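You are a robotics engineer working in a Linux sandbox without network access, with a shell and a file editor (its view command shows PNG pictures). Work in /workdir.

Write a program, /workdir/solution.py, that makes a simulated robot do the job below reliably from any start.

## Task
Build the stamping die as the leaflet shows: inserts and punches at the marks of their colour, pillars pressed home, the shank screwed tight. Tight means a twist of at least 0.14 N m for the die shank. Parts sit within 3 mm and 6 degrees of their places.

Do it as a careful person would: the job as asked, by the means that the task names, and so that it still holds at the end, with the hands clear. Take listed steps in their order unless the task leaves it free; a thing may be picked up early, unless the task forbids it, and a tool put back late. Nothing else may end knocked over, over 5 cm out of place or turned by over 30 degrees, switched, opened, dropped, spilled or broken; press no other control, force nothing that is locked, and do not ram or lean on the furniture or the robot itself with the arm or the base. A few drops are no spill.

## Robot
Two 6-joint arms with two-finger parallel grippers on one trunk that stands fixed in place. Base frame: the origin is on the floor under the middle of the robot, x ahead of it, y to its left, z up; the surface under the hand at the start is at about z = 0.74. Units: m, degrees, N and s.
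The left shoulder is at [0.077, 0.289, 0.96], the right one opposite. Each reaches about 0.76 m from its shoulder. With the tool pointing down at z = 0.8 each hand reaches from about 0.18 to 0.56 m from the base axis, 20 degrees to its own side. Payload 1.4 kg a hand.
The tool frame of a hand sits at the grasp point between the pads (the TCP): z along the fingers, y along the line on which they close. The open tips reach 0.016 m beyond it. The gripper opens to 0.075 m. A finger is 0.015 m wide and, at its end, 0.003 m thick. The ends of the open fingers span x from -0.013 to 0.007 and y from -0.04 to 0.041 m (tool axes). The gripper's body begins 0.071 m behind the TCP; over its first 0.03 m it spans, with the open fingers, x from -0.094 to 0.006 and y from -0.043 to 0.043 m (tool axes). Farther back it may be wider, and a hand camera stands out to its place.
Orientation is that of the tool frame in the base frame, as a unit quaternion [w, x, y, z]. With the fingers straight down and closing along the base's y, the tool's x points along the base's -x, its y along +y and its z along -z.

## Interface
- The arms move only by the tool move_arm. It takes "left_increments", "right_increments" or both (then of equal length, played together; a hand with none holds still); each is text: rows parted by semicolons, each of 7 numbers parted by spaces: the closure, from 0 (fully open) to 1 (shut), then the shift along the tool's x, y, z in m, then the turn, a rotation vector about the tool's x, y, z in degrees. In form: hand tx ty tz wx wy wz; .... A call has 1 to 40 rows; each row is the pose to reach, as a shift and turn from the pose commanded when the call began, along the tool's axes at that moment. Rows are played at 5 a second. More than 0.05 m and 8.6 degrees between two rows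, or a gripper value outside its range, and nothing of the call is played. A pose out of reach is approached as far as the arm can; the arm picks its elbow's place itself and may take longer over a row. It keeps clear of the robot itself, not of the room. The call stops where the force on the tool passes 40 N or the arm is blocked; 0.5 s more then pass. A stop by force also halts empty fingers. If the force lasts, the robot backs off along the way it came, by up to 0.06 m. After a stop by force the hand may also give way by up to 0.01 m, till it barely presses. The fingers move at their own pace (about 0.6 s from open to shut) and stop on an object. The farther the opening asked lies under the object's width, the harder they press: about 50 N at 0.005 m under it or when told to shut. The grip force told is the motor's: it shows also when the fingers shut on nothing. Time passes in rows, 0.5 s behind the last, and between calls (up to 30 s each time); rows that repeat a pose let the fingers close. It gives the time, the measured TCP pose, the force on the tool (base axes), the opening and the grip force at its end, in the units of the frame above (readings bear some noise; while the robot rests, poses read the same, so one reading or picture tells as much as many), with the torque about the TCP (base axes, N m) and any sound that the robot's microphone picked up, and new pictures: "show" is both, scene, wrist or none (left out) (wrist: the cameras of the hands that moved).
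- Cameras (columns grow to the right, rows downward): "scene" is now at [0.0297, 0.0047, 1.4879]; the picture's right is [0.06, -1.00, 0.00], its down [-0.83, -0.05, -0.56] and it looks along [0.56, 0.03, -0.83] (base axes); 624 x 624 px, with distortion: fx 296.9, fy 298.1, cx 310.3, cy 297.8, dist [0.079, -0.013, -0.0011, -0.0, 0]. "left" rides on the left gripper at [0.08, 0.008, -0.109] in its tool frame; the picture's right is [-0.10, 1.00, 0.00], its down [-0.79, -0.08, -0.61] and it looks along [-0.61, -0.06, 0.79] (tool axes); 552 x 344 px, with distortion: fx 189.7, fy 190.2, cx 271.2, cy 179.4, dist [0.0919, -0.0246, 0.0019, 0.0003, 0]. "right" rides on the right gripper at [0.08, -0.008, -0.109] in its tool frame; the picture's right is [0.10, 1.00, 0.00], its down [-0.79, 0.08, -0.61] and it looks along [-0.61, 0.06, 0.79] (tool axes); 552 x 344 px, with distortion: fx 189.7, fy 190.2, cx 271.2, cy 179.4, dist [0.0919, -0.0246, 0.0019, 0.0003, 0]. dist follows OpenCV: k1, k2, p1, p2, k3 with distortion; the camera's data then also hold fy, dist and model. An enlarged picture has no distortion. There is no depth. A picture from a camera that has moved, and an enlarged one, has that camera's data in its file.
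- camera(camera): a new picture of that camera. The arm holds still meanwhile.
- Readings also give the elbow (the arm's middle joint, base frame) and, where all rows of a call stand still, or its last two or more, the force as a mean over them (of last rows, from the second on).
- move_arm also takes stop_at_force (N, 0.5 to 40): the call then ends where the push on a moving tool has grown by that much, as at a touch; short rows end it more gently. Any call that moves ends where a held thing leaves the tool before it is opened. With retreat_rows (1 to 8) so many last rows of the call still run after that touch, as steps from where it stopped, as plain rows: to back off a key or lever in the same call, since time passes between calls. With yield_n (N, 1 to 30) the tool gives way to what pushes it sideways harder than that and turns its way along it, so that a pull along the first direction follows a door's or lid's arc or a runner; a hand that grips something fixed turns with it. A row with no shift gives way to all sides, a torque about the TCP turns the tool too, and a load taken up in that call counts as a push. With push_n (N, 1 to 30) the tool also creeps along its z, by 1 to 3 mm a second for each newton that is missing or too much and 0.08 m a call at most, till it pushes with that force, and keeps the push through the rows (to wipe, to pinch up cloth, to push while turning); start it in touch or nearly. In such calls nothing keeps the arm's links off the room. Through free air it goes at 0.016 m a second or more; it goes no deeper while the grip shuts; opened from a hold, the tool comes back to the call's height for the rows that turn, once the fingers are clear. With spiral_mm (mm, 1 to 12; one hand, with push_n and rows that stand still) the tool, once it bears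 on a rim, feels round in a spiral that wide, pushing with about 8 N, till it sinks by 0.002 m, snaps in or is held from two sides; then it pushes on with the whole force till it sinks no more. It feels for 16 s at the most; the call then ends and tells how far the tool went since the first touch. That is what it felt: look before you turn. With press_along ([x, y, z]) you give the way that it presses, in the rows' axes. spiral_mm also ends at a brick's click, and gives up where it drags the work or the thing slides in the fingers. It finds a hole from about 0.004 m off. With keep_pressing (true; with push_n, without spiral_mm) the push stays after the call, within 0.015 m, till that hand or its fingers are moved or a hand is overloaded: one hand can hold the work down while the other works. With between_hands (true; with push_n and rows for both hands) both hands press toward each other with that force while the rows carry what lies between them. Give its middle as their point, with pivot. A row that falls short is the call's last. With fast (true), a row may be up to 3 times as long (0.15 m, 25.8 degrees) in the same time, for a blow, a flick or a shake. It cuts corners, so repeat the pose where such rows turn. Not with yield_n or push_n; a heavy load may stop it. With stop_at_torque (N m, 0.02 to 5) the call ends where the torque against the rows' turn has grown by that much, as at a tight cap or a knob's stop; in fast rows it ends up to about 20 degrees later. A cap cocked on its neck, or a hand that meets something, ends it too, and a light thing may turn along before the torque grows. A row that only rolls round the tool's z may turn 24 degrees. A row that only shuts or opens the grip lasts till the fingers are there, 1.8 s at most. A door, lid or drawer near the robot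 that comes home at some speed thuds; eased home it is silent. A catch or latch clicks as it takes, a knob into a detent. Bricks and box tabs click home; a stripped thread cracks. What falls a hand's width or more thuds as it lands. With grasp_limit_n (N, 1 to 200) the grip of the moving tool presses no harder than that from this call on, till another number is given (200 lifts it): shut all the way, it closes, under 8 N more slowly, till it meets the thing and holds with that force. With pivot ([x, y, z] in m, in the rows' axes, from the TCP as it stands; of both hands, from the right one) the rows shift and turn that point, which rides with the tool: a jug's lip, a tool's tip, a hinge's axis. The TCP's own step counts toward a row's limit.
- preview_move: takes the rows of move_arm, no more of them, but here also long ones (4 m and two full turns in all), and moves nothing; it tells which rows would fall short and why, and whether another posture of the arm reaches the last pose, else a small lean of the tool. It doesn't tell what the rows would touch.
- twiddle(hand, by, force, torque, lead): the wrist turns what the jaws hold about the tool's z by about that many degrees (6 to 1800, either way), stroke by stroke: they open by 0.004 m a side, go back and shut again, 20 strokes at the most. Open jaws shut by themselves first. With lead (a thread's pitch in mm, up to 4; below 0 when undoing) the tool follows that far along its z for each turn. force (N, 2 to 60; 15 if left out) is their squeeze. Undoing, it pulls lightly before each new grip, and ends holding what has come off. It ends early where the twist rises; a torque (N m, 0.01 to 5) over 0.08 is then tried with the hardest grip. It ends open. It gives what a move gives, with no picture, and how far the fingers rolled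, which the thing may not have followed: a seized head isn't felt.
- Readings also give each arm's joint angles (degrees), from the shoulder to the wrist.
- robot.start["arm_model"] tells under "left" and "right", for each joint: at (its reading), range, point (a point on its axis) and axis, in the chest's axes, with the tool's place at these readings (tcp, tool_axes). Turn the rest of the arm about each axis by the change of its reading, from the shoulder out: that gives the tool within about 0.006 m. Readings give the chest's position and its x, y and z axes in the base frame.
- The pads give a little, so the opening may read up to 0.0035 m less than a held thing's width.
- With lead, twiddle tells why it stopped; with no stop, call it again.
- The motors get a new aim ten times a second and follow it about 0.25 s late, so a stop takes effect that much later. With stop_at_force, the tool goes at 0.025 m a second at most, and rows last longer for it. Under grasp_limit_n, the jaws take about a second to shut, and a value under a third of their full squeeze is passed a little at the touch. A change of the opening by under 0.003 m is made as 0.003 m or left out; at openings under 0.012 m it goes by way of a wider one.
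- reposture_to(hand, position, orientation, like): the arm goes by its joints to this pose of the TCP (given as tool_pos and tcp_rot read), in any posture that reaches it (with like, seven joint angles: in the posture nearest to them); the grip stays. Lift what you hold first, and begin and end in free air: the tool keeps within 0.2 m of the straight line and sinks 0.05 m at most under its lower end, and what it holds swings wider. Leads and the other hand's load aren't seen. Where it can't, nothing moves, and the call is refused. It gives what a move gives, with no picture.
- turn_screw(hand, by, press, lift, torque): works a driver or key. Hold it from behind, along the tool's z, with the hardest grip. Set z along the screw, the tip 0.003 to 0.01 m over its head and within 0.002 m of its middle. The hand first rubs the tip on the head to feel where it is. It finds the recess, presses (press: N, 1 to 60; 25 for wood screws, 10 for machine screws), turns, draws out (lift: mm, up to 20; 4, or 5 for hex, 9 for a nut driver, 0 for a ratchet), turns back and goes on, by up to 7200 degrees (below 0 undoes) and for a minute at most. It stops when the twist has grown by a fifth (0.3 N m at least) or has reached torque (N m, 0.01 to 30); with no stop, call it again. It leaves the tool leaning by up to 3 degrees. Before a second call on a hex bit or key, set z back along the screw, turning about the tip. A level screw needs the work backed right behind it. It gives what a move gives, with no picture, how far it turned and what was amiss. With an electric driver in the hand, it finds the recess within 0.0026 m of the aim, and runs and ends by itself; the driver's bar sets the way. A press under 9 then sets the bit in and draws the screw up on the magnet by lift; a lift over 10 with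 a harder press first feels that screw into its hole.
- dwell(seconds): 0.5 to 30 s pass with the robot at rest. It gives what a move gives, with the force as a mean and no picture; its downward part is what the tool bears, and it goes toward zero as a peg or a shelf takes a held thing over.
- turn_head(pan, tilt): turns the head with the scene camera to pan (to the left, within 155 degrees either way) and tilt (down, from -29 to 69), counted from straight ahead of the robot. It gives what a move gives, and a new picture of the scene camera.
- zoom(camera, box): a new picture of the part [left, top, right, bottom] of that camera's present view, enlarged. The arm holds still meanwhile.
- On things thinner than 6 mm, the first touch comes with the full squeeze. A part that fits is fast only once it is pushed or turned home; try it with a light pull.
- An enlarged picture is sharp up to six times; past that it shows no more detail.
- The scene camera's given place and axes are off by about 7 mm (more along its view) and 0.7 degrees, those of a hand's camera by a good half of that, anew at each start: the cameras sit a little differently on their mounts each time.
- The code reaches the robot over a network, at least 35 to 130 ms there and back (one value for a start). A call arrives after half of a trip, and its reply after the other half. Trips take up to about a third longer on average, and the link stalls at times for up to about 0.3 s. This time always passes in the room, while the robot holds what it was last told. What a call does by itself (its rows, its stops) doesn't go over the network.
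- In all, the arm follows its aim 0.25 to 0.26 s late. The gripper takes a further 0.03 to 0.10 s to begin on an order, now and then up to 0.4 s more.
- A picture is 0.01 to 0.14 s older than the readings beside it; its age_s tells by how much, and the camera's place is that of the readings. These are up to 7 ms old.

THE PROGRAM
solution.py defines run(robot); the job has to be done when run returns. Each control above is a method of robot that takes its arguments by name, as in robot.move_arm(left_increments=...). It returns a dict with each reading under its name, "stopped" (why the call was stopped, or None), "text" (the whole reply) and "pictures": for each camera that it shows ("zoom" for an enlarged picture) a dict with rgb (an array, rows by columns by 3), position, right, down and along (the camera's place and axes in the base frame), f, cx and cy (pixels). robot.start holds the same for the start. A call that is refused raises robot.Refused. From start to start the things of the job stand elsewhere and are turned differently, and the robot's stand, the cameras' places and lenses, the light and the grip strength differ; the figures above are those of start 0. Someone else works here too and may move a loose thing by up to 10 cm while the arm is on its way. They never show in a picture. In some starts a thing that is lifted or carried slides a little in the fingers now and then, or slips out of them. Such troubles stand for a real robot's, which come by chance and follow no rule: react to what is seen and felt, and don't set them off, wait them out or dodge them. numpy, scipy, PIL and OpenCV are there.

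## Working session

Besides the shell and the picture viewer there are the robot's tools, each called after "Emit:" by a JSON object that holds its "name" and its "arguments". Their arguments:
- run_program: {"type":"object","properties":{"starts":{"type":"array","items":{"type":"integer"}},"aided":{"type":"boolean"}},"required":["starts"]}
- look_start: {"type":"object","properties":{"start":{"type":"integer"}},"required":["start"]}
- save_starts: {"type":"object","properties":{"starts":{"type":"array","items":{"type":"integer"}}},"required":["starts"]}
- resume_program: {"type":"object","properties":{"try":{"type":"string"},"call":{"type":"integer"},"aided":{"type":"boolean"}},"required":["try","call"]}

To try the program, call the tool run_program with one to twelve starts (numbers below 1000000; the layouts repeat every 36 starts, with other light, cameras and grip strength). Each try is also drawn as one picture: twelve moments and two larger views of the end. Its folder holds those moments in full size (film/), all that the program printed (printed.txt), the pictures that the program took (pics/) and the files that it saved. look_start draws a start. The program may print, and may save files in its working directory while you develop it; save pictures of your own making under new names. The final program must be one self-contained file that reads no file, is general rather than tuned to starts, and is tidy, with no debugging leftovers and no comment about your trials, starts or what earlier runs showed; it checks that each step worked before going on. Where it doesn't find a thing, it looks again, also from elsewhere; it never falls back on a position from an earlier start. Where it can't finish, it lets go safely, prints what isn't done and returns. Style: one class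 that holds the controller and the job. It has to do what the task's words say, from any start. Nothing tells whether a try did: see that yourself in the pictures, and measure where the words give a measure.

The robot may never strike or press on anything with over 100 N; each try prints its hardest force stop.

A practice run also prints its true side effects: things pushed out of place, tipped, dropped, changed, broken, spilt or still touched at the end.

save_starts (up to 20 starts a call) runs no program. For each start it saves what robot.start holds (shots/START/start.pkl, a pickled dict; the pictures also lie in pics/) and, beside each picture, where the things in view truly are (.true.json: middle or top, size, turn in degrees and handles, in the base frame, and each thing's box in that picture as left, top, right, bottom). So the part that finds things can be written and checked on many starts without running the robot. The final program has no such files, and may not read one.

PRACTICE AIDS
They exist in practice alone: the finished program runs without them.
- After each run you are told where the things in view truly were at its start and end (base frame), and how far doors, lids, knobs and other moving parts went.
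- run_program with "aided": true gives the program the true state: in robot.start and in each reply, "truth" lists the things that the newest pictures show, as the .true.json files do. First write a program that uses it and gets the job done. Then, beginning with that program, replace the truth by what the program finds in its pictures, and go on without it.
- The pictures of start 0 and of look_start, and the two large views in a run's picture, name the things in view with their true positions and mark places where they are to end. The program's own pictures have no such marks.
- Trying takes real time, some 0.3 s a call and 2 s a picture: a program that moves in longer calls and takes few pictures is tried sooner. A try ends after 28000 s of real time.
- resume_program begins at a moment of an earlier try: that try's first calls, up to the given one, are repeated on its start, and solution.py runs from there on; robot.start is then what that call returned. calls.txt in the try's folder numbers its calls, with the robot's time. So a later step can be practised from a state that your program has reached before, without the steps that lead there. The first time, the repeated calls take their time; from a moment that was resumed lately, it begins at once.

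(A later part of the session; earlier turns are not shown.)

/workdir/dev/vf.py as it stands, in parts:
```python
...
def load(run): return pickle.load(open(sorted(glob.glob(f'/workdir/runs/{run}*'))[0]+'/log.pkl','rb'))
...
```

```bash
cd /workdir; python3 dev/vf.py 060_start94 l 555 652 | cut -c1-170 | head -90; cat dev/vf.py | head -60
```

```text
555 call 720 left see_grip top plate 1 0.84 [ 1.34  0.32 -6.95 -0.13 -0.07 -0.28]
556 call 720 left see_grip top plate 1 0.57 [-0.97  0.58 -8.51  0.02 -2.05  0.33]
557 call 720 left see_die shoe 19 0.69 [-0.93 -1.08 -0.56 -0.27  0.23 -0.18]
558 call 732 left see_die shoe 19 0.92 [ 0.13  0.78  0.72 -0.01  0.22 -0.  ]
559 call 732 left seated top plate 1 0.8 [-0.37  0.08 -0.36 -0.13  0.03 -0.11]
560 call 737 scene review shoe 20 0.76 [ 1.12 -0.6   2.81  0.19  0.14  0.18]
561 call 740 right see_perched shank 1 0.81 [ 0.4   1.19 -0.24 -0.12 -0.11  0.07]
562 call 748 right see_grip shank 1 0.7 [-2.27  0.73  1.23  0.04  0.28  0.01]
563 call 748 right see_grip shank 1 0.72 [-3.77  0.75 -4.09  0.03  0.88  0.01]
564 call 748 right see_grip shank 1 0.71 [-5.34  0.77 -9.45  0.01  1.29  0.02]
565 call 748 right see_grip shank 1 0.26 [-0.03  0.48 -0.22 -0.01 -0.43  0.01]
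566 call 748 right see_grip shank 1 0.26 [-3.27  0.58 -2.04  0.07  0.22  0.  ]
567 call 748 right see_die shoe 20 0.72 [ 0.44 -0.61 -0.31  0.31 -0.02  0.01]
568 call 759 right see_die shoe 20 0.69 [ 0.31  0.32 -0.72  0.25 -0.09 -0.09]
569 call 759 right seated shank 1 0.72 [ 0.33 -0.03  5.53 -0.09  0.16 -0.  ]
570 call 766 left see_die shoe 20 0.7 [ 0.15 -2.55 -0.55 -0.02  0.02 -0.24]
571 call 766 left seated shank 1 0.79 [ 0.19 -0.05  5.3   0.15  0.1  -0.01]
572 call 874 left see_die shoe 20 0.66 [-0.52  0.57  0.07 -0.06 -0.09 -0.17]
573 call 874 left seated shank 1 0.81 [-0.11 -0.04  1.15  0.13  0.11 -0.01]
"""vf.py RUN [fit numbers]: list or draw logged fits"""
from harness import *
def load(run): return pickle.load(open(sorted(glob.glob(f'/workdir/runs/{run}*'))[0]+'/log.pkl','rb'))
def getview(L,f):
    d=L['views'][f['view']]; return make_view(cv2.imdecode(d['jpg'],1)[:,:,::-1].copy(),f['pose'],d['focal'],d['centre'],camera=d['camera'],own=[],no=0)
def name(sh):
    for k,s in SHAPES.items():
        if len(s.solids)==len(sh.solids) and len(s.edges)==len(sh.edges) and all(a.corners.shape==b.corners.shape and np.allclose(a.corners,b.corners) for a,b in zip(s.solids,sh.solids)) and len(s.spots)==len(sh.spots) and all(np.array_equal(a,b) for a,b in zip(s.spots,sh.spots)): return k
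    return '?'
if __name__=='__main__':
    L=load(sys.argv[1]); a=sys.argv[2:]
    if a and a[0]=='l':
        for i,f in list(enumerate(L['fits']))[int(a[1]):int(a[2])]:
            v=L['views'][f['view']]; print(i,'call',v['call'],v['camera'],f['by'],name(f['bodies'][0][0]),len(f['bodies']),round(f['support'],2),vector_of(inv(f['pivot'])@f['move']@f['pivot']))
    else:
        ims=[]; k=2 if len(a)<=4 else 1
        for t in a:
            f=L['fits'][int(t.rstrip('r'))]; v=getview(L,f); B=[(s,f['move']@p) for s,p in f['bodies']]
            im=cv2.resize(v.rgb,None,fx=k,fy=k,interpolation=cv2.INTER_CUBIC) if t.endswith('r') else draw(v,B,f['others'],k=k)
            if v.camera=='scene': im=crop(im,v,B,k,60)
            ims.append(label(im,f"{t} {f['support']:.2f}"))
        sheet(ims,2 if k==2 else 3,scale=.75 if k==2 else 1)
```

```bash
cd /workdir; cat src/b_shapes.py | sed -n 60,264p
```

```text
    face = (length - 2 * bevel, width - 2 * bevel, max(radius - bevel, 0))
    corners = [outline(*face, high, centre)] + [outline(length, width, radius, z, centre) for z in (low, high - bevel)]
    inset = min(width / 10, 2.5)
    pieces = [solid(np.vstack(corners), crisp)]
    if top:
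        pieces.append(spots(top, face[0] - 2 * inset, face[1] - 2 * inset, max(face[2] - inset, 0), high, centre))
    if side:
        pieces += [spots(side, length, width, radius, low + (high - low) * share, centre, 1) for share in (0.25, 0.75)]
    return join(*pieces)


def patch(colour, length, width, z, centre):
    """A painted mark on a level face."""
    return join(rim(length, width, 0.8, z, centre), spots(colour, length * 0.7, width * 0.4, 0, z, centre))


def halo(length, width, radius, high, gap=3.0):
    """The table that shows round a thing: beyond its top and before its foot."""
    ring = (length + 2 * gap, width + 2 * gap, radius + gap)
    return join(spots("table", *ring, high, facing=-1), spots("table", *ring, 0, facing=1))


STATIONS = (-39, -13, 13, 39)
MARKS = ("red", "yellow", "blue", "grey")
MARK_ROW = -37.1
POSTS = (-66, 66)
SLOTS = (-22.1, 22.1)
RACK_TOP = 32
RACK_PLACES = (-126, -84, -42, 0, 42, 84, 126)
FINGER = np.array([(15, -6.7, 2.7), (-12.2, -26.3, 7.5), (-40, -46, 19), (-68, -66, 25)])  # z, back edge, thickness


def plate(colour, thickness, mouth, openings, side=None):
    """A plate with a hole of that mouth for each pillar, and its other openings."""
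    return join(block(166, 56, 4, 0, thickness, colour, side, crisp=bool(side)), rim(165.4, 55.4, 4, thickness),
                *[rim(mouth, mouth, mouth / 2, thickness, (x, 0)) for x in POSTS], *openings,
                halo(166, 56, 4, thickness))


def insert(colour):
    return join(block(21, 25, 1.2, 0, 17, crisp=False), block(21.3, 25.3, 1.2, 17, 25, side=colour, bevel=0.7),
                *[patch(colour, 19, 5.3, 25, (0, y)) for y in (-8.9, 8.9)], halo(21, 25, 1.2, 25))


def punch(colour):
    return join(block(9, 13, 1, 6, 55, crisp=False), block(15.1, 19.1, 1, 55, 67, colour, colour, bevel=0.3),
                rim(14.6, 18.6, 1, 67))


def fingers(opening):
    """Both fingers in the tool's frame, each a thin tip, a thick root and a foot, with their outlines."""
    pieces = []
    for side in (-1, 1):
        def corner(level, back, outer):
            z, rear, thickness = FINGER[level]
            return [rear if back else 6, side * (opening / 2 + outer * thickness), z]

        for levels in ((0, 1), (1, 2, 3)):
            pieces.append(solid(np.array([corner(*key) for key in itertools.product(levels, (0, 1), (0, 1))]), False))
        pieces.append(block(94, 21, 0, -68, -48, centre=(-41, side * (opening / 2 + 10.5)), crisp=False))
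        line = [corner(*key) for key in ((1, 1, 0), (0, 1, 0), (0, 0, 0), (0, 0, 1), (1, 0, 1), (2, 0, 1))]
        pieces.append(Record(edges=[trace(np.array(line + line[-2:0:-1]), 2.0)]))
    return join(*pieces)


def wedge(half_width, *profile):
    """A solid of a profile in x and z that reaches so far to both sides."""
    return solid(np.array([(x, y, z) for x, z in profile for y in (-half_width, half_width)], float))


def leaflet():
    """A board that leans back from its lower edge, with the prop behind it."""
    board = at(pitch=-60)
    corners = np.vstack([carry(board, outline(305, 428, 0, 0, (152.5, 0))), outline(170, 428, 0, 0, (85, 0))])
    paper = carry(board, trace(outline(60, 420, 0, 0, (34, 0)), 20)[:, :3])
    table = [(-6, y, 0) for y in range(-200, 201, 20)] + [(x, y, 0) for x in range(0, 40, 5) for y in (-222, 222)]
    marks = [np.c_[points, np.tile([*UP, COLOURS.index(colour)], (len(points), 1))]
             for points, colour in ((paper, "grey"), (table, "table"))]
    return join(solid(corners), Record(spots=marks))


def skin(shape, step):
    """Points all over the surfaces of a shape's solids, about a step apart."""
    points = []
    for piece in shape.solids:
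        for triangle in piece.corners[ConvexHull(piece.corners).simplices]:
            count = int(np.ptp(triangle, axis=0).max() / step) + 1
            shares = [(i, j, count - i - j) for i in range(count + 1) for j in range(count + 1 - i)]
            points.append(np.array(shares) / count @ triangle)
    points = np.vstack(points)
    return points[np.unique(np.round(points / (0.7 * step)), axis=0, return_index=True)[1]]


def moved(shape, pose):
    """The shape with all its points and directions taken to the pose."""
    def carried(rows):
        return np.c_[carry(pose, rows[:, :3]), rows[:, 3:6] @ pose[:3, :3].T, rows[:, 6:]]

    return Record(edges=[carried(rows) for rows in shape.edges], spots=[carried(rows) for rows in shape.spots],
                  solids=[Record(corners=carry(pose, piece.corners), planes=piece.planes @ inv(pose), crisp=piece.crisp)
                          for piece in shape.solids])


def toppled(shape, turn, hold):
    """A shape of prisms that lies turned, with its origin under the point to hold."""
    pieces = [Record(edges=shape.edges, spots=[rows for rows in shape.spots if rows[0, 6]])]
    for piece in shape.solids:
        _, foot, head = np.split(piece.corners, 3)
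        ribs = list(np.stack([foot, head], 1)[1::3]) if len(foot) == 12 else []
        pieces.append(Record(solids=[Record(corners=piece.corners, planes=piece.planes, crisp=not ribs)],
                             edges=[trace(line, 2.0 if len(line) == 2 else 1.3) for line in [foot, head] + ribs]))
    corners = carry(turn, np.vstack([piece.corners for piece in shape.solids]))
    rest = at(*-carry(turn, [hold])[0, :2], -corners[:, 2].min()) @ turn
    pieces = [moved(join(*pieces), rest)]
    if turn[2, 2] < -0.9:  # upturned, its lowest colours lie in shadow
        pieces[0].spots = [rows[(rows[:, 2] > 7) | (rows[:, 5] < -0.5)] for rows in pieces[0].spots]
    for piece in pieces[0].solids:
        low, high = piece.corners.min(0), piece.corners.max(0)
        pieces.append(spots("any", *(high - low)[:2] * [0.85, 0.3], 0, high[2] - 1, (low + high)[:2] / 2))
    corners = np.vstack([piece.corners for piece in pieces[0].solids])
    low, high = corners.min(0), corners.max(0)
    pieces.append(moved(join(halo(*(high - low)[:2], 0, high[2])), at(*(low + high)[:2] / 2)))
    return join(*pieces, rest=rest)


def clearance(points, bodies, enough=25.0):
    """The smallest gap between the points and the bodies, up to enough."""
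    points = points.reshape(-1, 3)
    gap = enough
    for shape, pose in bodies:
        corners = carry(pose, np.vstack([piece.corners for piece in shape.solids]))
        near = points[points[:, 2] < corners[:, 2].max() + enough]
        near = carry(inv(pose), near[((near > corners.min(0) - enough) & (near < corners.max(0) + enough)).all(1)])
        for piece in shape.solids:
            gap = (near @ piece.planes[:, :3].T + piece.planes[:, 3]).max(1).min(initial=gap)
    return gap


PUNCH_SLOTS = [rim(11.3, 15.3, 1.2, 10, (x, 0)) for x in STATIONS]
SHAPES = {
    "shoe": join(block(196, 92, 4, 0, 24, "grey", crisp=False), rim(195.3, 91.2, 4, 24), halo(196, 92, 4, 24),
                 *[rim(23, 27.2, 2, 24, (x, 0)) for x in STATIONS],
                 *[rim(102.2, 12.3, 2, 24, (0, y)) for y in SLOTS],
                 *[rim(15.8, 15.8, 7.9, 24, (x, 0)) for x in POSTS],
                 *[rim(15.8, 8.9, 0.8, 24, (x, MARK_ROW)) for x in STATIONS]),
    "rack": join(block(294, 30, 1.5, 4, RACK_TOP, "grey", "grey", bevel=0.5), block(294, 46, 2, 0, 4),
                 halo(294, 46, 2, 4), *[spots("any", 8, 6, 0, 68, (x, 0)) for x in RACK_PLACES]),
    "leaflet": leaflet(),
    "guide": join(block(100, 10, 0.5, 0, 28, "black", "black"), rim(99.6, 9.6, 0.5, 28), halo(100, 10, 0, 28),
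                  *[rim(0.2, 9.6, 0, 28, (x, 0)) for x in (-49.7, 49.7)]),
    "pillar": join(block(14, 14, 7, 0, 116, side="any", bevel=2), rim(10, 10, 5, 116, density=2),
                   rim(13.8, 13.8, 6.9, 0, density=2)),
    "stripper": plate("grey", 10, 17, PUNCH_SLOTS),
    "holder": plate("black", 10, 23.5, PUNCH_SLOTS, "black"),
    "top plate": plate("blue", 14, 17, [rim(12.8, 12.8, 6.4, 14)], "blue"),
    "spring": join(block(25.5, 25.5, 12.75, 0, 32, "red", "red"), rim(15.2, 15.2, 7.6, 32), halo(26, 26, 13, 32)),
    "bush": join(block(28, 28, 14, 0, 3.5, "bronze"), block(21, 21, 10.5, 3.5, 22, "bronze", bevel=1.2),
                 rim(15.4, 15.4, 7.7, 22), rim(28, 28, 14, 3.5), halo(28, 28, 14, 3.5)),
    "shank": join(block(10, 10, 5, 0, 11, crisp=False), block(27.5, 27.5, 13.75, 11, 26, side="black"),
                  block(20, 20, 10, 26, 48, bevel=1.5), rim(17, 17, 8.5, 48)),
    **{colour + " insert": insert(colour) for colour in MARKS},
    **{colour + " punch": punch(colour) for colour in MARKS},
}


def fall(kind, turn, hold, width, after=None, symmetry=360):
    """A way in which a part may lie after a fall, with the point and the width to hold it by.

    A quarter turn that takes its x axis down makes it the kind after; by default it then stands upright.
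    """
    return Record(kind=kind, turn=turn, hold=hold, width=width, after=after or kind, symmetry=symmetry)


FALLS = {
    "guide on its side": fall("guide", at(roll=90), (0, 0, 14), 28, "guide on end", 180),
    "guide on end": fall("guide", at(yaw=180) @ at(pitch=90), (0, 0, 14), 10, symmetry=180),
    "lying spring": fall("spring", at(pitch=-90), (0, 0, 16), 26, symmetry=180),
    "lying bush": fall("bush", at(pitch=-101), (0, 0, 16), 21),
    "upturned bush": fall("bush", at(pitch=180), (0, 0, 5), 28, "lying bush", 15),
    "lying pillar": fall("pillar", at(pitch=-90), (0, 0, 96), 14),
    "lying shank": fall("shank", at(pitch=-99), (0, 0, 39), 20),
}
for mark in MARKS:
    FALLS |= {
        f"{mark} insert on its face": fall(f"{mark} insert", at(pitch=-90), (0, 0, 14), 25),
        f"{mark} insert on its side": fall(f"{mark} insert", at(pitch=-90) @ at(yaw=90), (0, 0, 14), 21),
        f"upturned {mark} insert": fall(f"{mark} insert", at(pitch=180), (0, 0, 10), 25,
                                        f"{mark} insert on its face", 180),
        f"{mark} punch on its face": fall(f"{mark} punch", at(pitch=-86.5), (0, 0, 64), 19),
        f"{mark} punch on its side": fall(f"{mark} punch", at(pitch=-86.5) @ at(yaw=90), (0, 0, 64), 15),
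    }
SHAPES |= {name: toppled(SHAPES[way.kind], way.turn, way.hold) for name, way in FALLS.items()}
HEADINGS = {"leaflet": range(-40, 41, 5), "rack": range(-120, -59, 5), "shoe": range(0, 360, 15),
            "spring": [0], "bush": [0], **{name: range(0, way.symmetry, 15) for name, way in FALLS.items()}}
PALM = join(block(100, 92, 10, -130, -69, centre=(-44, 0)), block(76, 76, 38, -205, -130, centre=(-44, 0)),
            wedge(22, (66, -96), (98, -109), (98, -122), (75, -145), (6, -140), (6, -112)))
PALM_SKIN = skin(PALM, 12)
CROSSBAR = block(244, 880, 5, 805, 852, centre=(42, 0)), at()
# The robot refuses poses in which this hull of the hand enters this hull of the trunk.
HULL = skin(join(solid(np.array([(x, side * y, z) for z, y, back in ((13, 38, -6), (-12, 42, -26), (-48, 58, -52))
                                 for x in (2, back) for side in (-1, 1)], float)),
                 block(86, 116, 1, -110, -48, centre=(-41, 0)), block(66, 66, 33, -205, -110, centre=(-44, 0)),
                 wedge(4, (70, -105), (90, -110), (71, -142), (20, -115))), 12)
TRUNK = join(wedge(445, (-80, 785), (165, 785), (171, 791), (171, 860), (165, 866), (-80, 866)),
             *[block(160, 160, 80, 869, 1015, centre=shoulder[:2]) for shoulder in SHOULDERS.values()]), at()
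```

```bash
cd /workdir; python3 dev/vf.py 060_start94 l 445 530 | cut -c1-130 | awk '{print $1,$3,$4,$5,$6,$7,$8,$9,$10,$11,$12}' | grep -v review | head -70
```

```text
445 559 scene match blue punch on its side 1 0.52
446 559 scene match blue punch on its side 1 0.53
447 562 right match blue punch on its face 1 0.5
448 562 right match blue punch on its face 1 0.51
449 562 right match blue punch on its face 1 0.51
450 562 right match blue punch on its face 1 0.51
451 562 right match blue punch on its face 1 0.51
452 562 right match blue punch on its side 1 0.51
453 562 right match blue punch on its side 1 0.51
454 562 right match blue punch on its side 1 0.51
456 568 scene match top plate 1 0.81 [ 0.1 -0.25
457 571 right match blue punch on its side 1 0.56
458 571 right match blue punch on its face 1 0.6
459 571 right match blue punch on its face 1 0.45
460 571 right match blue punch on its face 1 0.6
461 571 right match blue punch on its face 1 0.56
462 571 right match blue punch on its side 1 0.54
463 571 right match blue punch on its side 1 0.56
464 571 right match blue punch on its side 1 0.56
465 571 right match blue punch on its side 1 0.55
467 577 scene match top plate 1 0.81 [-0. -0.28 -0.34
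468 580 right match blue punch on its face 1 0.54
469 580 right match blue punch on its face 1 0.49
470 580 right match blue punch on its face 1 0.46
471 580 right match blue punch on its face 1 0.48
472 580 right match blue punch on its side 1 0.54
473 580 right match blue punch on its side 1 0.47
474 580 right match blue punch on its side 1 0.47
476 586 scene match top plate 1 0.81 [ 0.08 -0.08
477 589 right match blue punch on its side 1 0.52
478 589 right match blue punch on its face 1 0.52
479 589 right match blue punch on its face 1 0.5
480 589 right match blue punch on its face 1 0.51
481 589 right match blue punch on its side 1 0.53
482 589 right match blue punch on its side 1 0.52
483 589 right match blue punch on its side 1 0.51
484 589 right match blue punch on its side 1 0.46
486 601 scene match top plate 1 0.81 [ 0.01 -0.21
487 601 scene match blue punch on its side 1 0.59
488 604 right match blue punch on its side 1 0.53
489 604 right match blue punch on its face 1 0.48
490 604 right match blue punch on its face 1 0.48
491 604 right match blue punch on its face 1 0.5
492 604 right match blue punch on its face 1 0.52
493 604 right match blue punch on its side 1 0.52
494 604 right match blue punch on its side 1 0.52
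495 604 right match blue punch on its side 1 0.49
497 617 scene match top plate 1 0.81 [ 0.1 -0.17
498 617 scene match blue punch on its side 1 0.57
499 620 right match blue punch on its side 1 0.54
500 620 right match blue punch on its face 1 0.53
501 620 right match blue punch on its face 1 0.53
502 620 right match blue punch on its face 1 0.54
503 620 right match blue punch on its face 1 0.53
504 620 right match blue punch on its side 1 0.54
505 620 right match blue punch on its side 1 0.5
506 620 right match blue punch on its side 1 0.53
507 620 right match blue punch on its side 1 0.49
509 633 scene match top plate 1 0.81 [-0.01 -0.07 -0.08
510 633 scene match blue punch on its side 1 0.56
511 636 right match blue punch on its side 1 0.52
512 636 right match blue punch on its face 1 0.55
513 636 right match blue punch on its face 1 0.55
514 636 right match blue punch on its face 1 0.55
515 636 right match blue punch on its side 1 0.52
516 636 right match blue punch on its side 1 0.52
517 636 right match blue punch on its side 1 0.51
519 642 scene match top plate 1 0.81 [ 0.05 -0.13
520 645 right match blue punch on its face 1 0.55
521 645 right match blue punch on its face 1 0.53
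```

```bash
cd /workdir; python3 dev/vf.py 060_start94 477r 477 478 499r 499 500; grep -n "missed\|_opening" runs/060_start94/trace.txt | head; python3 - <<'E'
import pickle
L=pickle.load(open('/workdir/runs/060_start94/log.pkl','rb'))['log']
for d in L:
    if d['n'] in (592,593,608,609,624,625,650): print(d['n'],d.get('right_opening'))
E
sed -n 1,120p src/d_robot.py
```

```text
577:[593 t1081 f485] !! grasp the fingers missed the blue punch
578:[593 t1081 f485] TROUBLE the fingers missed the blue punch.
590:[609 t1110 f496] !! grasp the fingers missed the blue punch
591:[609 t1110 f496] TROUBLE the fingers missed the blue punch.
603:[625 t1140 f508] !! grasp the fingers missed the blue punch
604:[625 t1140 f508] TROUBLE the fingers missed the blue punch.
592 0.033
593 0.0183
608 0.0333
609 0.018
624 0.033
625 0.018
650 0.018
# ---------------------------------------------------------------- the robot and the job

STIFFNESS = np.array([80.0, 80.0, 80.0, 10.0, 10.0, 10.0])  # N m for each radian
FRICTION = np.array([0.2, 0.38, 0.22, 0.2, 0.2, 0.15])  # degrees that a joint stays behind its aim
OPEN = 75.0
SLACK = 4.0  # how much wider than a part the fingers open to let go
APPROACH = 50.0  # how far above a part the hand stops to look
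HOVER = 16.0  # how far over a rim a held part stops for a look, at least
DRAW = 50.0  # how far a part is drawn up out of the rack
ANY_TILT = range(-35, 56, 5)
RACK_TILT = range(-10, 46, 5)  # the parts of the rack cannot be brought nearer first
RIGHTING = ((50, 0), (-40, 180))  # tilts and skews of grips that leave room for a quarter turn
HOPS = ((0, 0), (1.7, 0), (-1.7, 0), (0, 1.3), (0, -1.3), (3.4, 0), (-3.4, 0),
        (2, 1.5), (2, -1.5), (-2, 1.5), (-2, -1.5))  # where a part that lands on a rim feels for its hole
PRESS = (18, 23, 28, 33)  # the pushes tried on a pillar
RESTING = (3, 3, 3, 0.4, 0.4, 4)  # how far a thing on the table may be from a rough match
DIE_SPREAD = (2.5, 2.5, 2.5, 0.6, 0.6, 0.5)
SCENE_SPREAD = (3, 3, 5, 0.7, 0.7, 3)
BASE_SPREAD = (2, 2, 1.5, 0.3, 0.5, 0.1)
JOINT_SPREAD = (0.6, 0.9, 0.9, 2.5, 1.8, 2)
TIP_SPREAD = (1.5, 1.5, 1.5, 0.4, 0.4, 0.4)
BASE_LEAN = (0, 0, 0, 0, -0.9, 0)
MIDFIELD = (365, 0, -200)  # the place, from its shoulder, where an arm's readings are truest
BENCH = (124, -620), (820, 850)  # the corners of the area that is searched
GRID = 5.0  # the cell of a map of the bench
TRIES = 12  # how often a step is begun before the job is given up
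STRIDE = 10.0  # the step in which shoves are planned
TRAIL = 105.0  # how far behind the hole a towed plate has its pivot
INSERTS = [colour + " insert" for colour in MARKS]
PUNCHES = [colour + " punch" for colour in MARKS]
RACKED = {"pillar": 5, **dict.fromkeys(PUNCHES, 5), "shank": 23}  # heights of their lower ends
PLATES = ("stripper", "top plate", "holder")
LOOSE = (*PLATES, "guide", "guide", "spring", "spring", "bush", "bush", *INSERTS)
ORDER = (*INSERTS, "guide", "guide", "pillar", "pillar", "stripper", "spring", "spring", "bush", "bush", "holder",
         *PUNCHES, "top plate", "shank")


def handling(width, height, depth, seat=0, rims=(), symmetry=180, weight=0.0, push=4.0, proud=3.5,
             tilts=range(-10, 26, 5), across=None, leans=(0,), short=0):
    """How a kind of part is gripped and fitted.

    The fingers close on its width, or with a skew of 90 degrees across that, and reach down from its top by depth.
    It rests at the height seat above the bench, or by up to proud above that, and on its way down it has to pass
    rims at the given heights. It is let go so far short of its seat. Set down with one of the leans, it still stands.
    """
    return Record(width=width, height=height, depth=depth, seat=seat, rims=rims, weight=weight, push=push,
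                  proud=proud, tilts=tilts, across=across, leans=leans, short=short, turns=np.arange(0, 360, symmetry),
                  skews=(0, 90) if across else (0, 180) if symmetry == 360 else (0,),
                  rise=max(rims, default=seat) - seat + max(HOVER, 0.75 * depth))


def fallen_handling(name):
    way = FALLS[name]
    middle = carry(SHAPES[name].rest, [way.hold])[0, 2]
    reach = min(7, middle - 1.5)
    return handling(way.width, middle + reach, 2 * reach, symmetry=way.symmetry, weight=HANDLING[way.kind].weight,
                    short=10 * ("punch" in name))


HANDLING = {
    "shoe": handling(32, 24, 10, symmetry=360),
    "guide": handling(10, 28, 7, 8, (24,), weight=1.6),
    "pillar": handling(14, 116, 34, 8, (24,), 15, 1.4, 9, tilts=RACK_TILT),
    "stripper": handling(56, 10, 8.5, 36, (124,), weight=5.8),
    "spring": handling(26, 32, 15, 46, (124,), 15, 0.4, 2),
    "bush": handling(21, 22, 12, 78, (124,), 15, 0.4, 2, leans=(0, -12, 12)),
    "holder": handling(56, 10, 8.5, 82, (124, 100), weight=5.8),
    "top plate": handling(56, 14, 11, 104, (124,), weight=2.8),
    "shank": handling(27.5, 48, 33, 107, (118,), 15, 1.3, proud=8, tilts=RACK_TILT),
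    **dict.fromkeys(INSERTS, handling(25, 25, 8, 8, (24,), weight=0.5, across=21)),
    **dict.fromkeys(PUNCHES, handling(19, 67, 10, 37, (92, 46), weight=0.7, tilts=RACK_TILT, across=15)),
}
HANDLING |= {name: fallen_handling(name) for name in FALLS}


def read_pose(position, matrix):
    left, _, right = np.linalg.svd(matrix)
    pose = at(*1000 * np.asarray(position))
    pose[:3, :3] = left @ right
    return pose


def camera_pose(picture):
    return read_pose(picture["position"], np.transpose([picture["right"], picture["down"], picture["along"]]))


def make_view(rgb, pose, focal, centre, **more):
    smooth = cv2.GaussianBlur(rgb.astype(np.float32), (0, 0), 0.7)
    return Record(rgb=rgb, smooth=smooth, colours=colour_maps(smooth), edges=edge_maps(smooth),
                  pose=pose, focal=focal, centre=np.asarray(centre), **more)


def read_bench(layer, points):
    """The values of a map of the bench at these points."""
    return read_maps(layer[None], 0, ((points[..., :2] - BENCH[0]) / GRID)[..., ::-1])


def body(part):
    return SHAPES[part.kind], part.pose


def corners_of(bodies):
    return np.vstack([carry(pose, piece.corners) for shape, pose in bodies for piece in shape.solids])


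def cloud_of(kind, pose, step):
    """Points all over a kind of part at a pose, about a step apart."""
    return carry(pose, skin(SHAPES[kind], step))


def upright(pose):
    """A frame at the same place and heading whose z is vertical."""
    return at(*pose[:3, 3], yaw=heading(pose))


def levelled(pose):
    """The pose stood flat on the table below it."""
    return at(*pose[:2, 3], TABLE, yaw=heading(pose))
```

View /workdir/out/m.png

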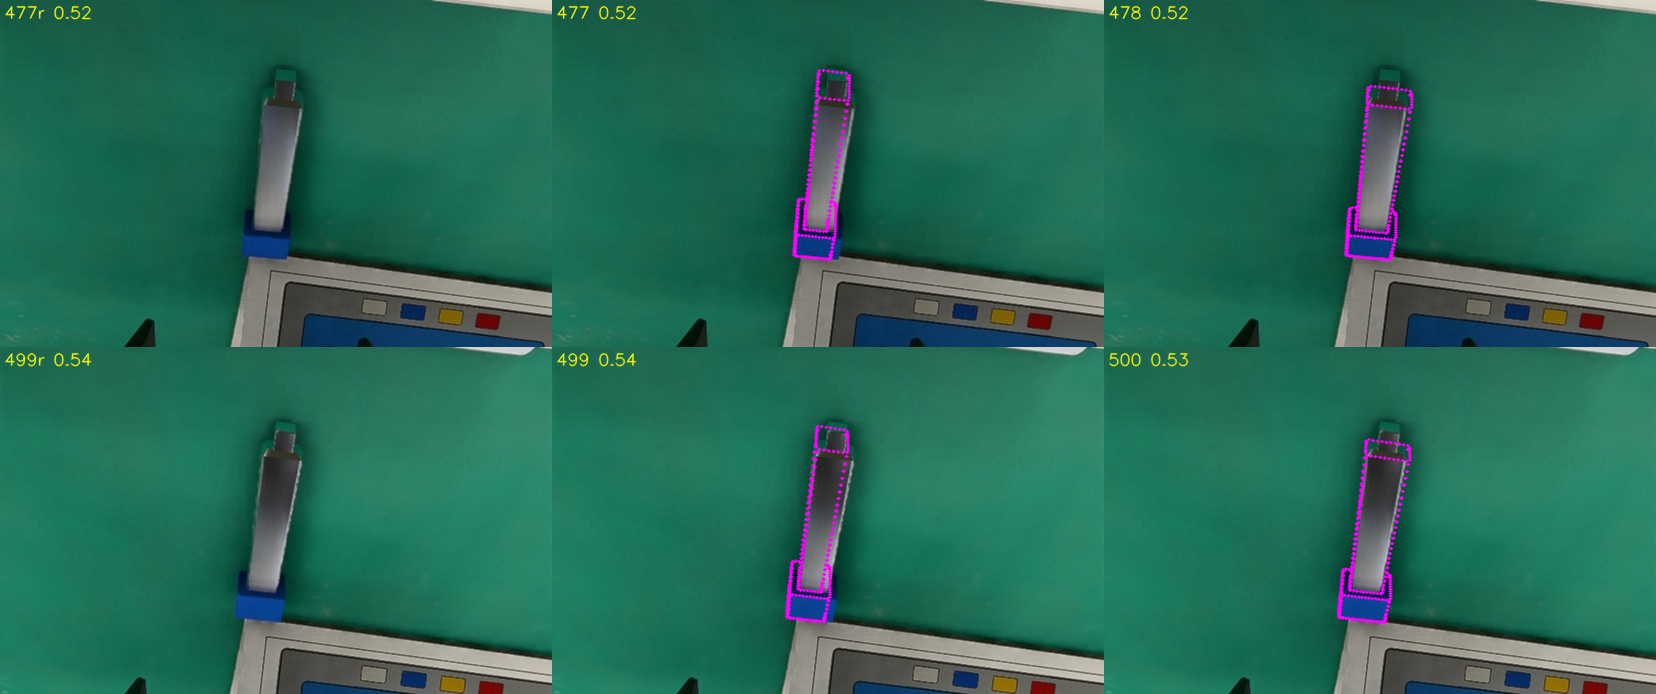

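```bash
cd /workdir; dev/tg 060_start92 540 1045 170 | grep -v "TROUBLE\|see_grip" | head -150
```

```text
[554 t1035 f421] put_away right
[560 t1045 f423] review [] [] [ 0. -0.8 1.8 -0.1 -0.2 -0. ] s0.66 2
[563 t1054 f424] find_closely red punch [ 491.6 -178.6 744.6] [0.42]
[566 t1058 f424] !! grasp the fingers missed the red punch
[573 t1069 f426] review [] [] [ 0. -0.8 1.8 -0.1 -0.2 0. ] s0.66 2
[576 t1080 f427] find_closely red punch [ 491.7 -186.7 743.7] [0.49]
[580 t1085 f427] !! grasp the fingers missed the red punch
[587 t1096 f429] review [] [] [-0. -0.9 1.9 -0.1 -0.2 -0. ] s0.66 2
[590 t1106 f430] find_closely red punch [ 492.2 -192.4 743. ] [0.46]
[593 t1110 f430] !! grasp the fingers missed the red punch
[600 t1120 f432] review [] [] [ 0. -0.8 1.8 -0.1 -0.2 0. ] s0.66 2
[603 t1130 f433] find_closely red punch [ 492.9 -193.4 742.5] [0.42]
[606 t1134 f433] !! grasp the fingers missed the red punch
[613 t1145 f435] review [] [] [-0. -0.9 2. -0.1 -0.2 -0. ] s0.66 2
[616 t1154 f436] find_closely red punch [ 486. -203.4 744.2] [0.52]
[620 t1160 f436] !! grasp the fingers missed the red punch
[627 t1170 f438] review [] [] [ 0. -0.9 2. -0.1 -0.2 0. ] s0.66 2
[630 t1180 f439] find_closely red punch [ 490.8 -207.3 743.8] [0.56]
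[633 t1184 f439] !! grasp the fingers missed the red punch
[640 t1195 f441] review [] [] [-0. -0.8 1.8 -0.1 -0.2 -0. ] s0.66 2
[643 t1205 f442] find_closely red punch [ 485. -213.1 744.5] [0.44]
[646 t1209 f442] grasp red punch w 18.0
[691 t1270 f446] !! play stopped in row 5 (right hand): the held thing left the tool; the commanded pose is now the measured one
[692 t1270 f446] regain right False
[700 t1284 f464] review ['red punch'] [] [ 1.6 1.8 2.3 -0.1 -0.1 0.1] s0.66 18
[704 t1298 f468] seated red punch False [-1.4 -0.1 -6.8 0.1 -1. 0.1] s0.24 [ 1.2 -0.5 8.7 0.6 10.4 0.2] s0.20 [ 1. 0.6 4. -1.4 8.7 -0. ] s0.29
[704 t1298 f468] fell_in red punch False loose [0.56, 0.24, 0.2, 0.29]
[704 t1298 f468] leads red punch [[257.0, 137.0], [367.0, 45.0], [501.0, -248.0]]
[712 t1314 f492] PROP propped red punch [151. 146. 814.] tilt 94 0.78
[712 t1314 f492] PROP propped red punch [151. 187. 813.] tilt 96 0.78
[730 t1369 f572] PROP loose red punch on its side [ 534. -195. 749.] tilt 0 1.5
[730 t1369 f572] PROP loose red punch on its side [ 533. -195. 749.] tilt 0 1.46
[730 t1369 f572] hunt red punch on its side loose [ 525. -185. 740.] 108 true []
[730 t1369 f572] plan_pickup red punch on its side twist_for None
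[732 t1387 f575] find_closely red punch on its side [ 527.3 -183. 738.2] [0.58, 0.37, 0.57]
[745 t1411 f585] review [] [('red punch on its side', ([ 546., -176.]))] [-0.3 -1.4 1.9 -0.1 -0.2 0.1] s0.67 10
[745 t1411 f585] shove red punch on its side [ 546. -176.]
[748 t1422 f593] find_closely red punch on its side [ 546.2 -177.4 739.1] [0.66, 0.49, 0.45, 0.49, 0.48, 0.66, 0.65, 0.66]
[752 t1428 f593] grasp red punch on its side w 14.3
[753 t1430 f593] landing red punch on its side [ 444. -400. 740.] [ -12. 41. 102. 38. -8. -103.]
[754 t1432 f593] !! play stopped in row 5 (right hand): the held thing left the tool; the commanded pose is now the measured one
[755 t1433 f593] regain right False
[762 t1443 f603] review [] [('red punch on its side', ([ 551., -175.]))] [ 0. -0.9 1.9 -0.1 -0.2 0. ] s0.67 10
[765 t1454 f610] find_closely red punch on its side [ 551.6 -176.4 740.3] [0.66, 0.47, 0.48, 0.46, 0.67, 0.67, 0.66]
[770 t1461 f610] grasp red punch on its side w 14.3
[771 t1462 f610] landing red punch on its side [ 424. -240. 740.] [ 6. 35. 110. 31. -23. -85.]
[781 t1490 f615] find_closely red punch on its side [ 421.5 -241.3 738.6] [0.52, 0.41, 0.4, 0.53, 0.59]
[785 t1496 f615] grasp red punch on its side w 13.9
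[801 t1526 f621] seated red punch True [ 0.3 -0.3 1.7 0.2 0.2 -0. ] s0.87
[801 t1526 f621] == STEP fit_part 14 True fail 9
[803 t1531 f622] find_closely yellow punch [488.5 -99.3 744.1] [0.79]
[806 t1535 f622] grasp yellow punch w 18.0
[816 t1551 f626] press yellow punch True '' 4.0 [ 1.1 -3. 1.5]
[821 t1556 f628] seated yellow punch True [ 0.1 -0.2 1.2 0.1 0.2 -0.1] s0.89
[821 t1556 f628] == STEP fit_part 15 True fail 0
[823 t1561 f629] find_closely blue punch [ 491.7 -233.4 744.4] [0.4]
[826 t1565 f629] !! grasp the fingers missed the blue punch
[833 t1576 f631] review [] [] [ 0.2 0.3 2.5 0. -0.5 -0. ] s0.71 2
[836 t1586 f632] find_closely blue punch [ 492.2 -232.4 744.2] [0.42]
[839 t1590 f632] !! grasp the fingers missed the blue punch
[846 t1602 f634] review [] [] [ 0. -1.3 2.5 0. -0.4 0. ] s0.71 2
[849 t1612 f635] find_closely blue punch [ 491.2 -230.8 743.7] [0.45]
[853 t1617 f635] !! grasp the fingers missed the blue punch
[860 t1629 f637] review [] [] [ 0. -1.1 2.5 0. -0.4 -0. ] s0.71 2
[863 t1638 f638] find_closely blue punch [ 491.2 -227. 742.9] [0.48]
[866 t1642 f638] !! grasp the fingers missed the blue punch
[873 t1652 f640] review [] [] [ 0. -0.9 2.4 0.1 -0.5 -0. ] s0.71 2
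[876 t1663 f641] find_closely blue punch [ 492.2 -234.1 742.2] [0.42]
[880 t1668 f641] !! grasp the fingers missed the blue punch
[887 t1679 f643] review [] [] [ 0. -1.1 2.4 0.1 -0.5 0. ] s0.71 2
[890 t1688 f644] find_closely blue punch [ 491.8 -229.9 741.8] [0.48]
[893 t1692 f644] !! grasp the fingers missed the blue punch
[900 t1702 f646] review [] [] [ 0. -1.3 2.6 0. -0.5 0. ] s0.71 2
[903 t1713 f647] find_closely blue punch [ 492.5 -231.6 741.4] [0.39]
[906 t1717 f647] !! grasp the fingers missed the blue punch
[913 t1729 f649] review [] [] [-0. -0.9 2.3 0.1 -0.5 -0. ] s0.71 2
[916 t1738 f650] find_closely blue punch [ 486.1 -237. 742.2] [0.47]
[919 t1742 f650] !! grasp the fingers missed the blue punch
[926 t1753 f652] review [] [] [ 0. -1.2 2.5 0. -0.5 0. ] s0.71 2
[929 t1762 f653] find_closely blue punch [ 484.5 -240.9 742.6] [0.45]
[932 t1766 f653] !! grasp the fingers missed the blue punch
[939 t1776 f655] review [] [] [ 0. -1.2 2.6 0. -0.5 -0. ] s0.71 2
[942 t1786 f656] !! find_closely the blue punch is not where it was
[948 t1797 f658] review ['blue punch'] [] [-0. -1. 2.4 0. -0.5 -0. ] s0.71 2
[952 t1808 f659] fell_in blue punch False loose [0.37]
[952 t1808 f659] leads blue punch [[484.0, -241.0]]
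[959 t1821 f659] hunt blue punch loose None 1 true []
[990 t1919 f659] seek ['blue punch'] 0
[996 t1930 f661] review ['blue punch'] [] [-0. -1.2 2.6 0.1 -0.4 0. ] s0.71 2
[1000 t1940 f662] fell_in blue punch False loose [0.26]
[1000 t1940 f662] leads blue punch [[484.0, -241.0]]
[1007 t1951 f662] hunt blue punch loose None 1 true []
[1038 t2050 f662] seek ['blue punch'] 0
[1038 t2050 f662] == STEP fit_part 16 False fail 11
```

```bash
cd /workdir; ALL=1 dev/tg 060_start92 505 560 200; python3 dev/vf.py 060_start92 423r 423 426 441 621 628r 628 631 655
```

```text
[505 t954 f409] travel [-1.8 -1.8 2.3] 
[506 t954 f412] see_grip [-0.2 -0.3 0.2 0. -0.3 -0.3] s0.69 [-0.9 -0.2 -5.5 0.1 -0.4 -0.3] s0.68 [-0.4 0.4 -1.5 -0.1 -1.8 -0.5] s0.26
[506 t954 f413] see_die [-2. -0.3 2.7 0.2 -0.2 -0.1] s0.74
[507 t957 f413] glide [-0.8 0.6 1. ] 161.3
[508 t958 f413] glide [1. 0.1 1.3] 153.6
[509 t959 f413] glide [ 0.2 -1.3 1. ] 148.3
[510 t960 f413] glide [ 1.6 0.1 -0.6] 146.7
[511 t961 f413] glide [-1.2 0.9 -0.9] 146.4
[512 t962 f413] glide [-0.7 -0.5 0.6] 147.9
[513 t964 f413] glide [ 0.5 2. -0.9] C 132.4
[513 t964 f413] enter holder left [-0. 0. 0.]
[514 t965 f413] glide [ 0.8 -0.3 -0.7] C 121.6
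[515 t967 f413] glide [-1.4 -0.9 -0.9] C 108.4
[515 t967 f413] enter holder left [-0. 0. 0.]
[516 t968 f413] glide [ 0.5 0.7 -0.5] C 101.8
[517 t969 f413] lean [-0. -0. -4.] [362.9 2.5 840.5] [0.8, -0.3, 4.8]
[517 t969 f413] press holder True '' 4.0 [-0.2 0.3 -1.8]
[518 t970 f413] lean [0. 0. 0.] [363.2 2.4 841. ] [-0.1, -0.9, 2.0]
[520 t974 f413] glide [0.8 0.8 1.5] 147.5
[522 t975 f414] see_die [-1. 0.2 2.9 0.2 0. 0.1] s0.76
[522 t975 f415] seated holder True [-0.3 0.1 -1.7 0. -0.2 -0. ] s0.69
[522 t975 f415] == STEP fit_part 13 True fail 0
[525 t988 f415] travel [-0.6 1.5 -0.9] 
[528 t988 f417] review [] [] [ 2.9 -1. 2. -0.1 -0.2 -0.1] s0.66 2
[530 t997 f417] travel [1.7 1.9 0.7] 
[531 t997 f418] find_closely red punch [ 487.8 -180. 744.2] [0.84]
[532 t999 f418] glide [-0.3 0.7 1.3] 94.4
[533 t1000 f418] glide [-0. -0.8 0.2] 77.3
[534 t1001 f418] grasp red punch w 18.0
[535 t1002 f418] glide [-0.1 -0.1 -3.1] 84.8
[537 t1004 f418] DROP red punch lift
[537 t1004 f418] !! take injected drop
[537 t1004 f418] TROUBLE injected drop.
[538 t1006 f418] glide [-2.4 -0.3 -1.7] C 116.0
[539 t1006 f421] see_grip [-0.7 0.3 -0. 0.1 4.1 -0.1] s0.59 [ 2.9 0.2 2.1 0.2 0.5 -0.3] s0.81 [ 0.8 0.4 -1.9 0.1 0.6 -0.3] s0.77
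[542 t1018 f421] travel [ 0.4 -0.9 0.9] 
[543 t1021 f421] glide [-0.8 0.6 11.2] C 113.0
[544 t1022 f421] glide [-2.8 -1. -0.9] C 115.1
[545 t1023 f421] glide [-0.5 -0.3 -0.6] 115.4
[546 t1024 f421] glide [-0.7 0.4 11.2] C 113.1
[547 t1026 f421] glide [-1.9 -0.2 -0.1] C 115.9
[548 t1027 f421] glide [-0.1 -1.1 -0.6] 115.5
[549 t1028 f421] glide [-0.6 -0.6 -0.7] 115.3
[550 t1029 f421] glide [0.5 0.1 6.4] C 108.2
[550 t1029 f421] enter red punch right [-1.7 -0. 0.3]
[551 t1031 f421] glide [ 1.5 3.6 20.8] C 106.7
[552 t1032 f421] lean [0. 0. 0.] [ 488.8 -177.5 848.5] [1.5, -0.4, 0.5]
[554 t1035 f421] glide [-0.1 0.7 -0.3] 158.2
[554 t1035 f421] put_away right
[555 t1036 f421] glide [-0.1 -1.2 0.8] C 179.0
[557 t1045 f421] travel [0.8 3.1 1.1] 
[557 t1045 f421] free_hands
[560 t1045 f423] review [] [] [ 0. -0.8 1.8 -0.1 -0.2 -0. ] s0.66 2
```

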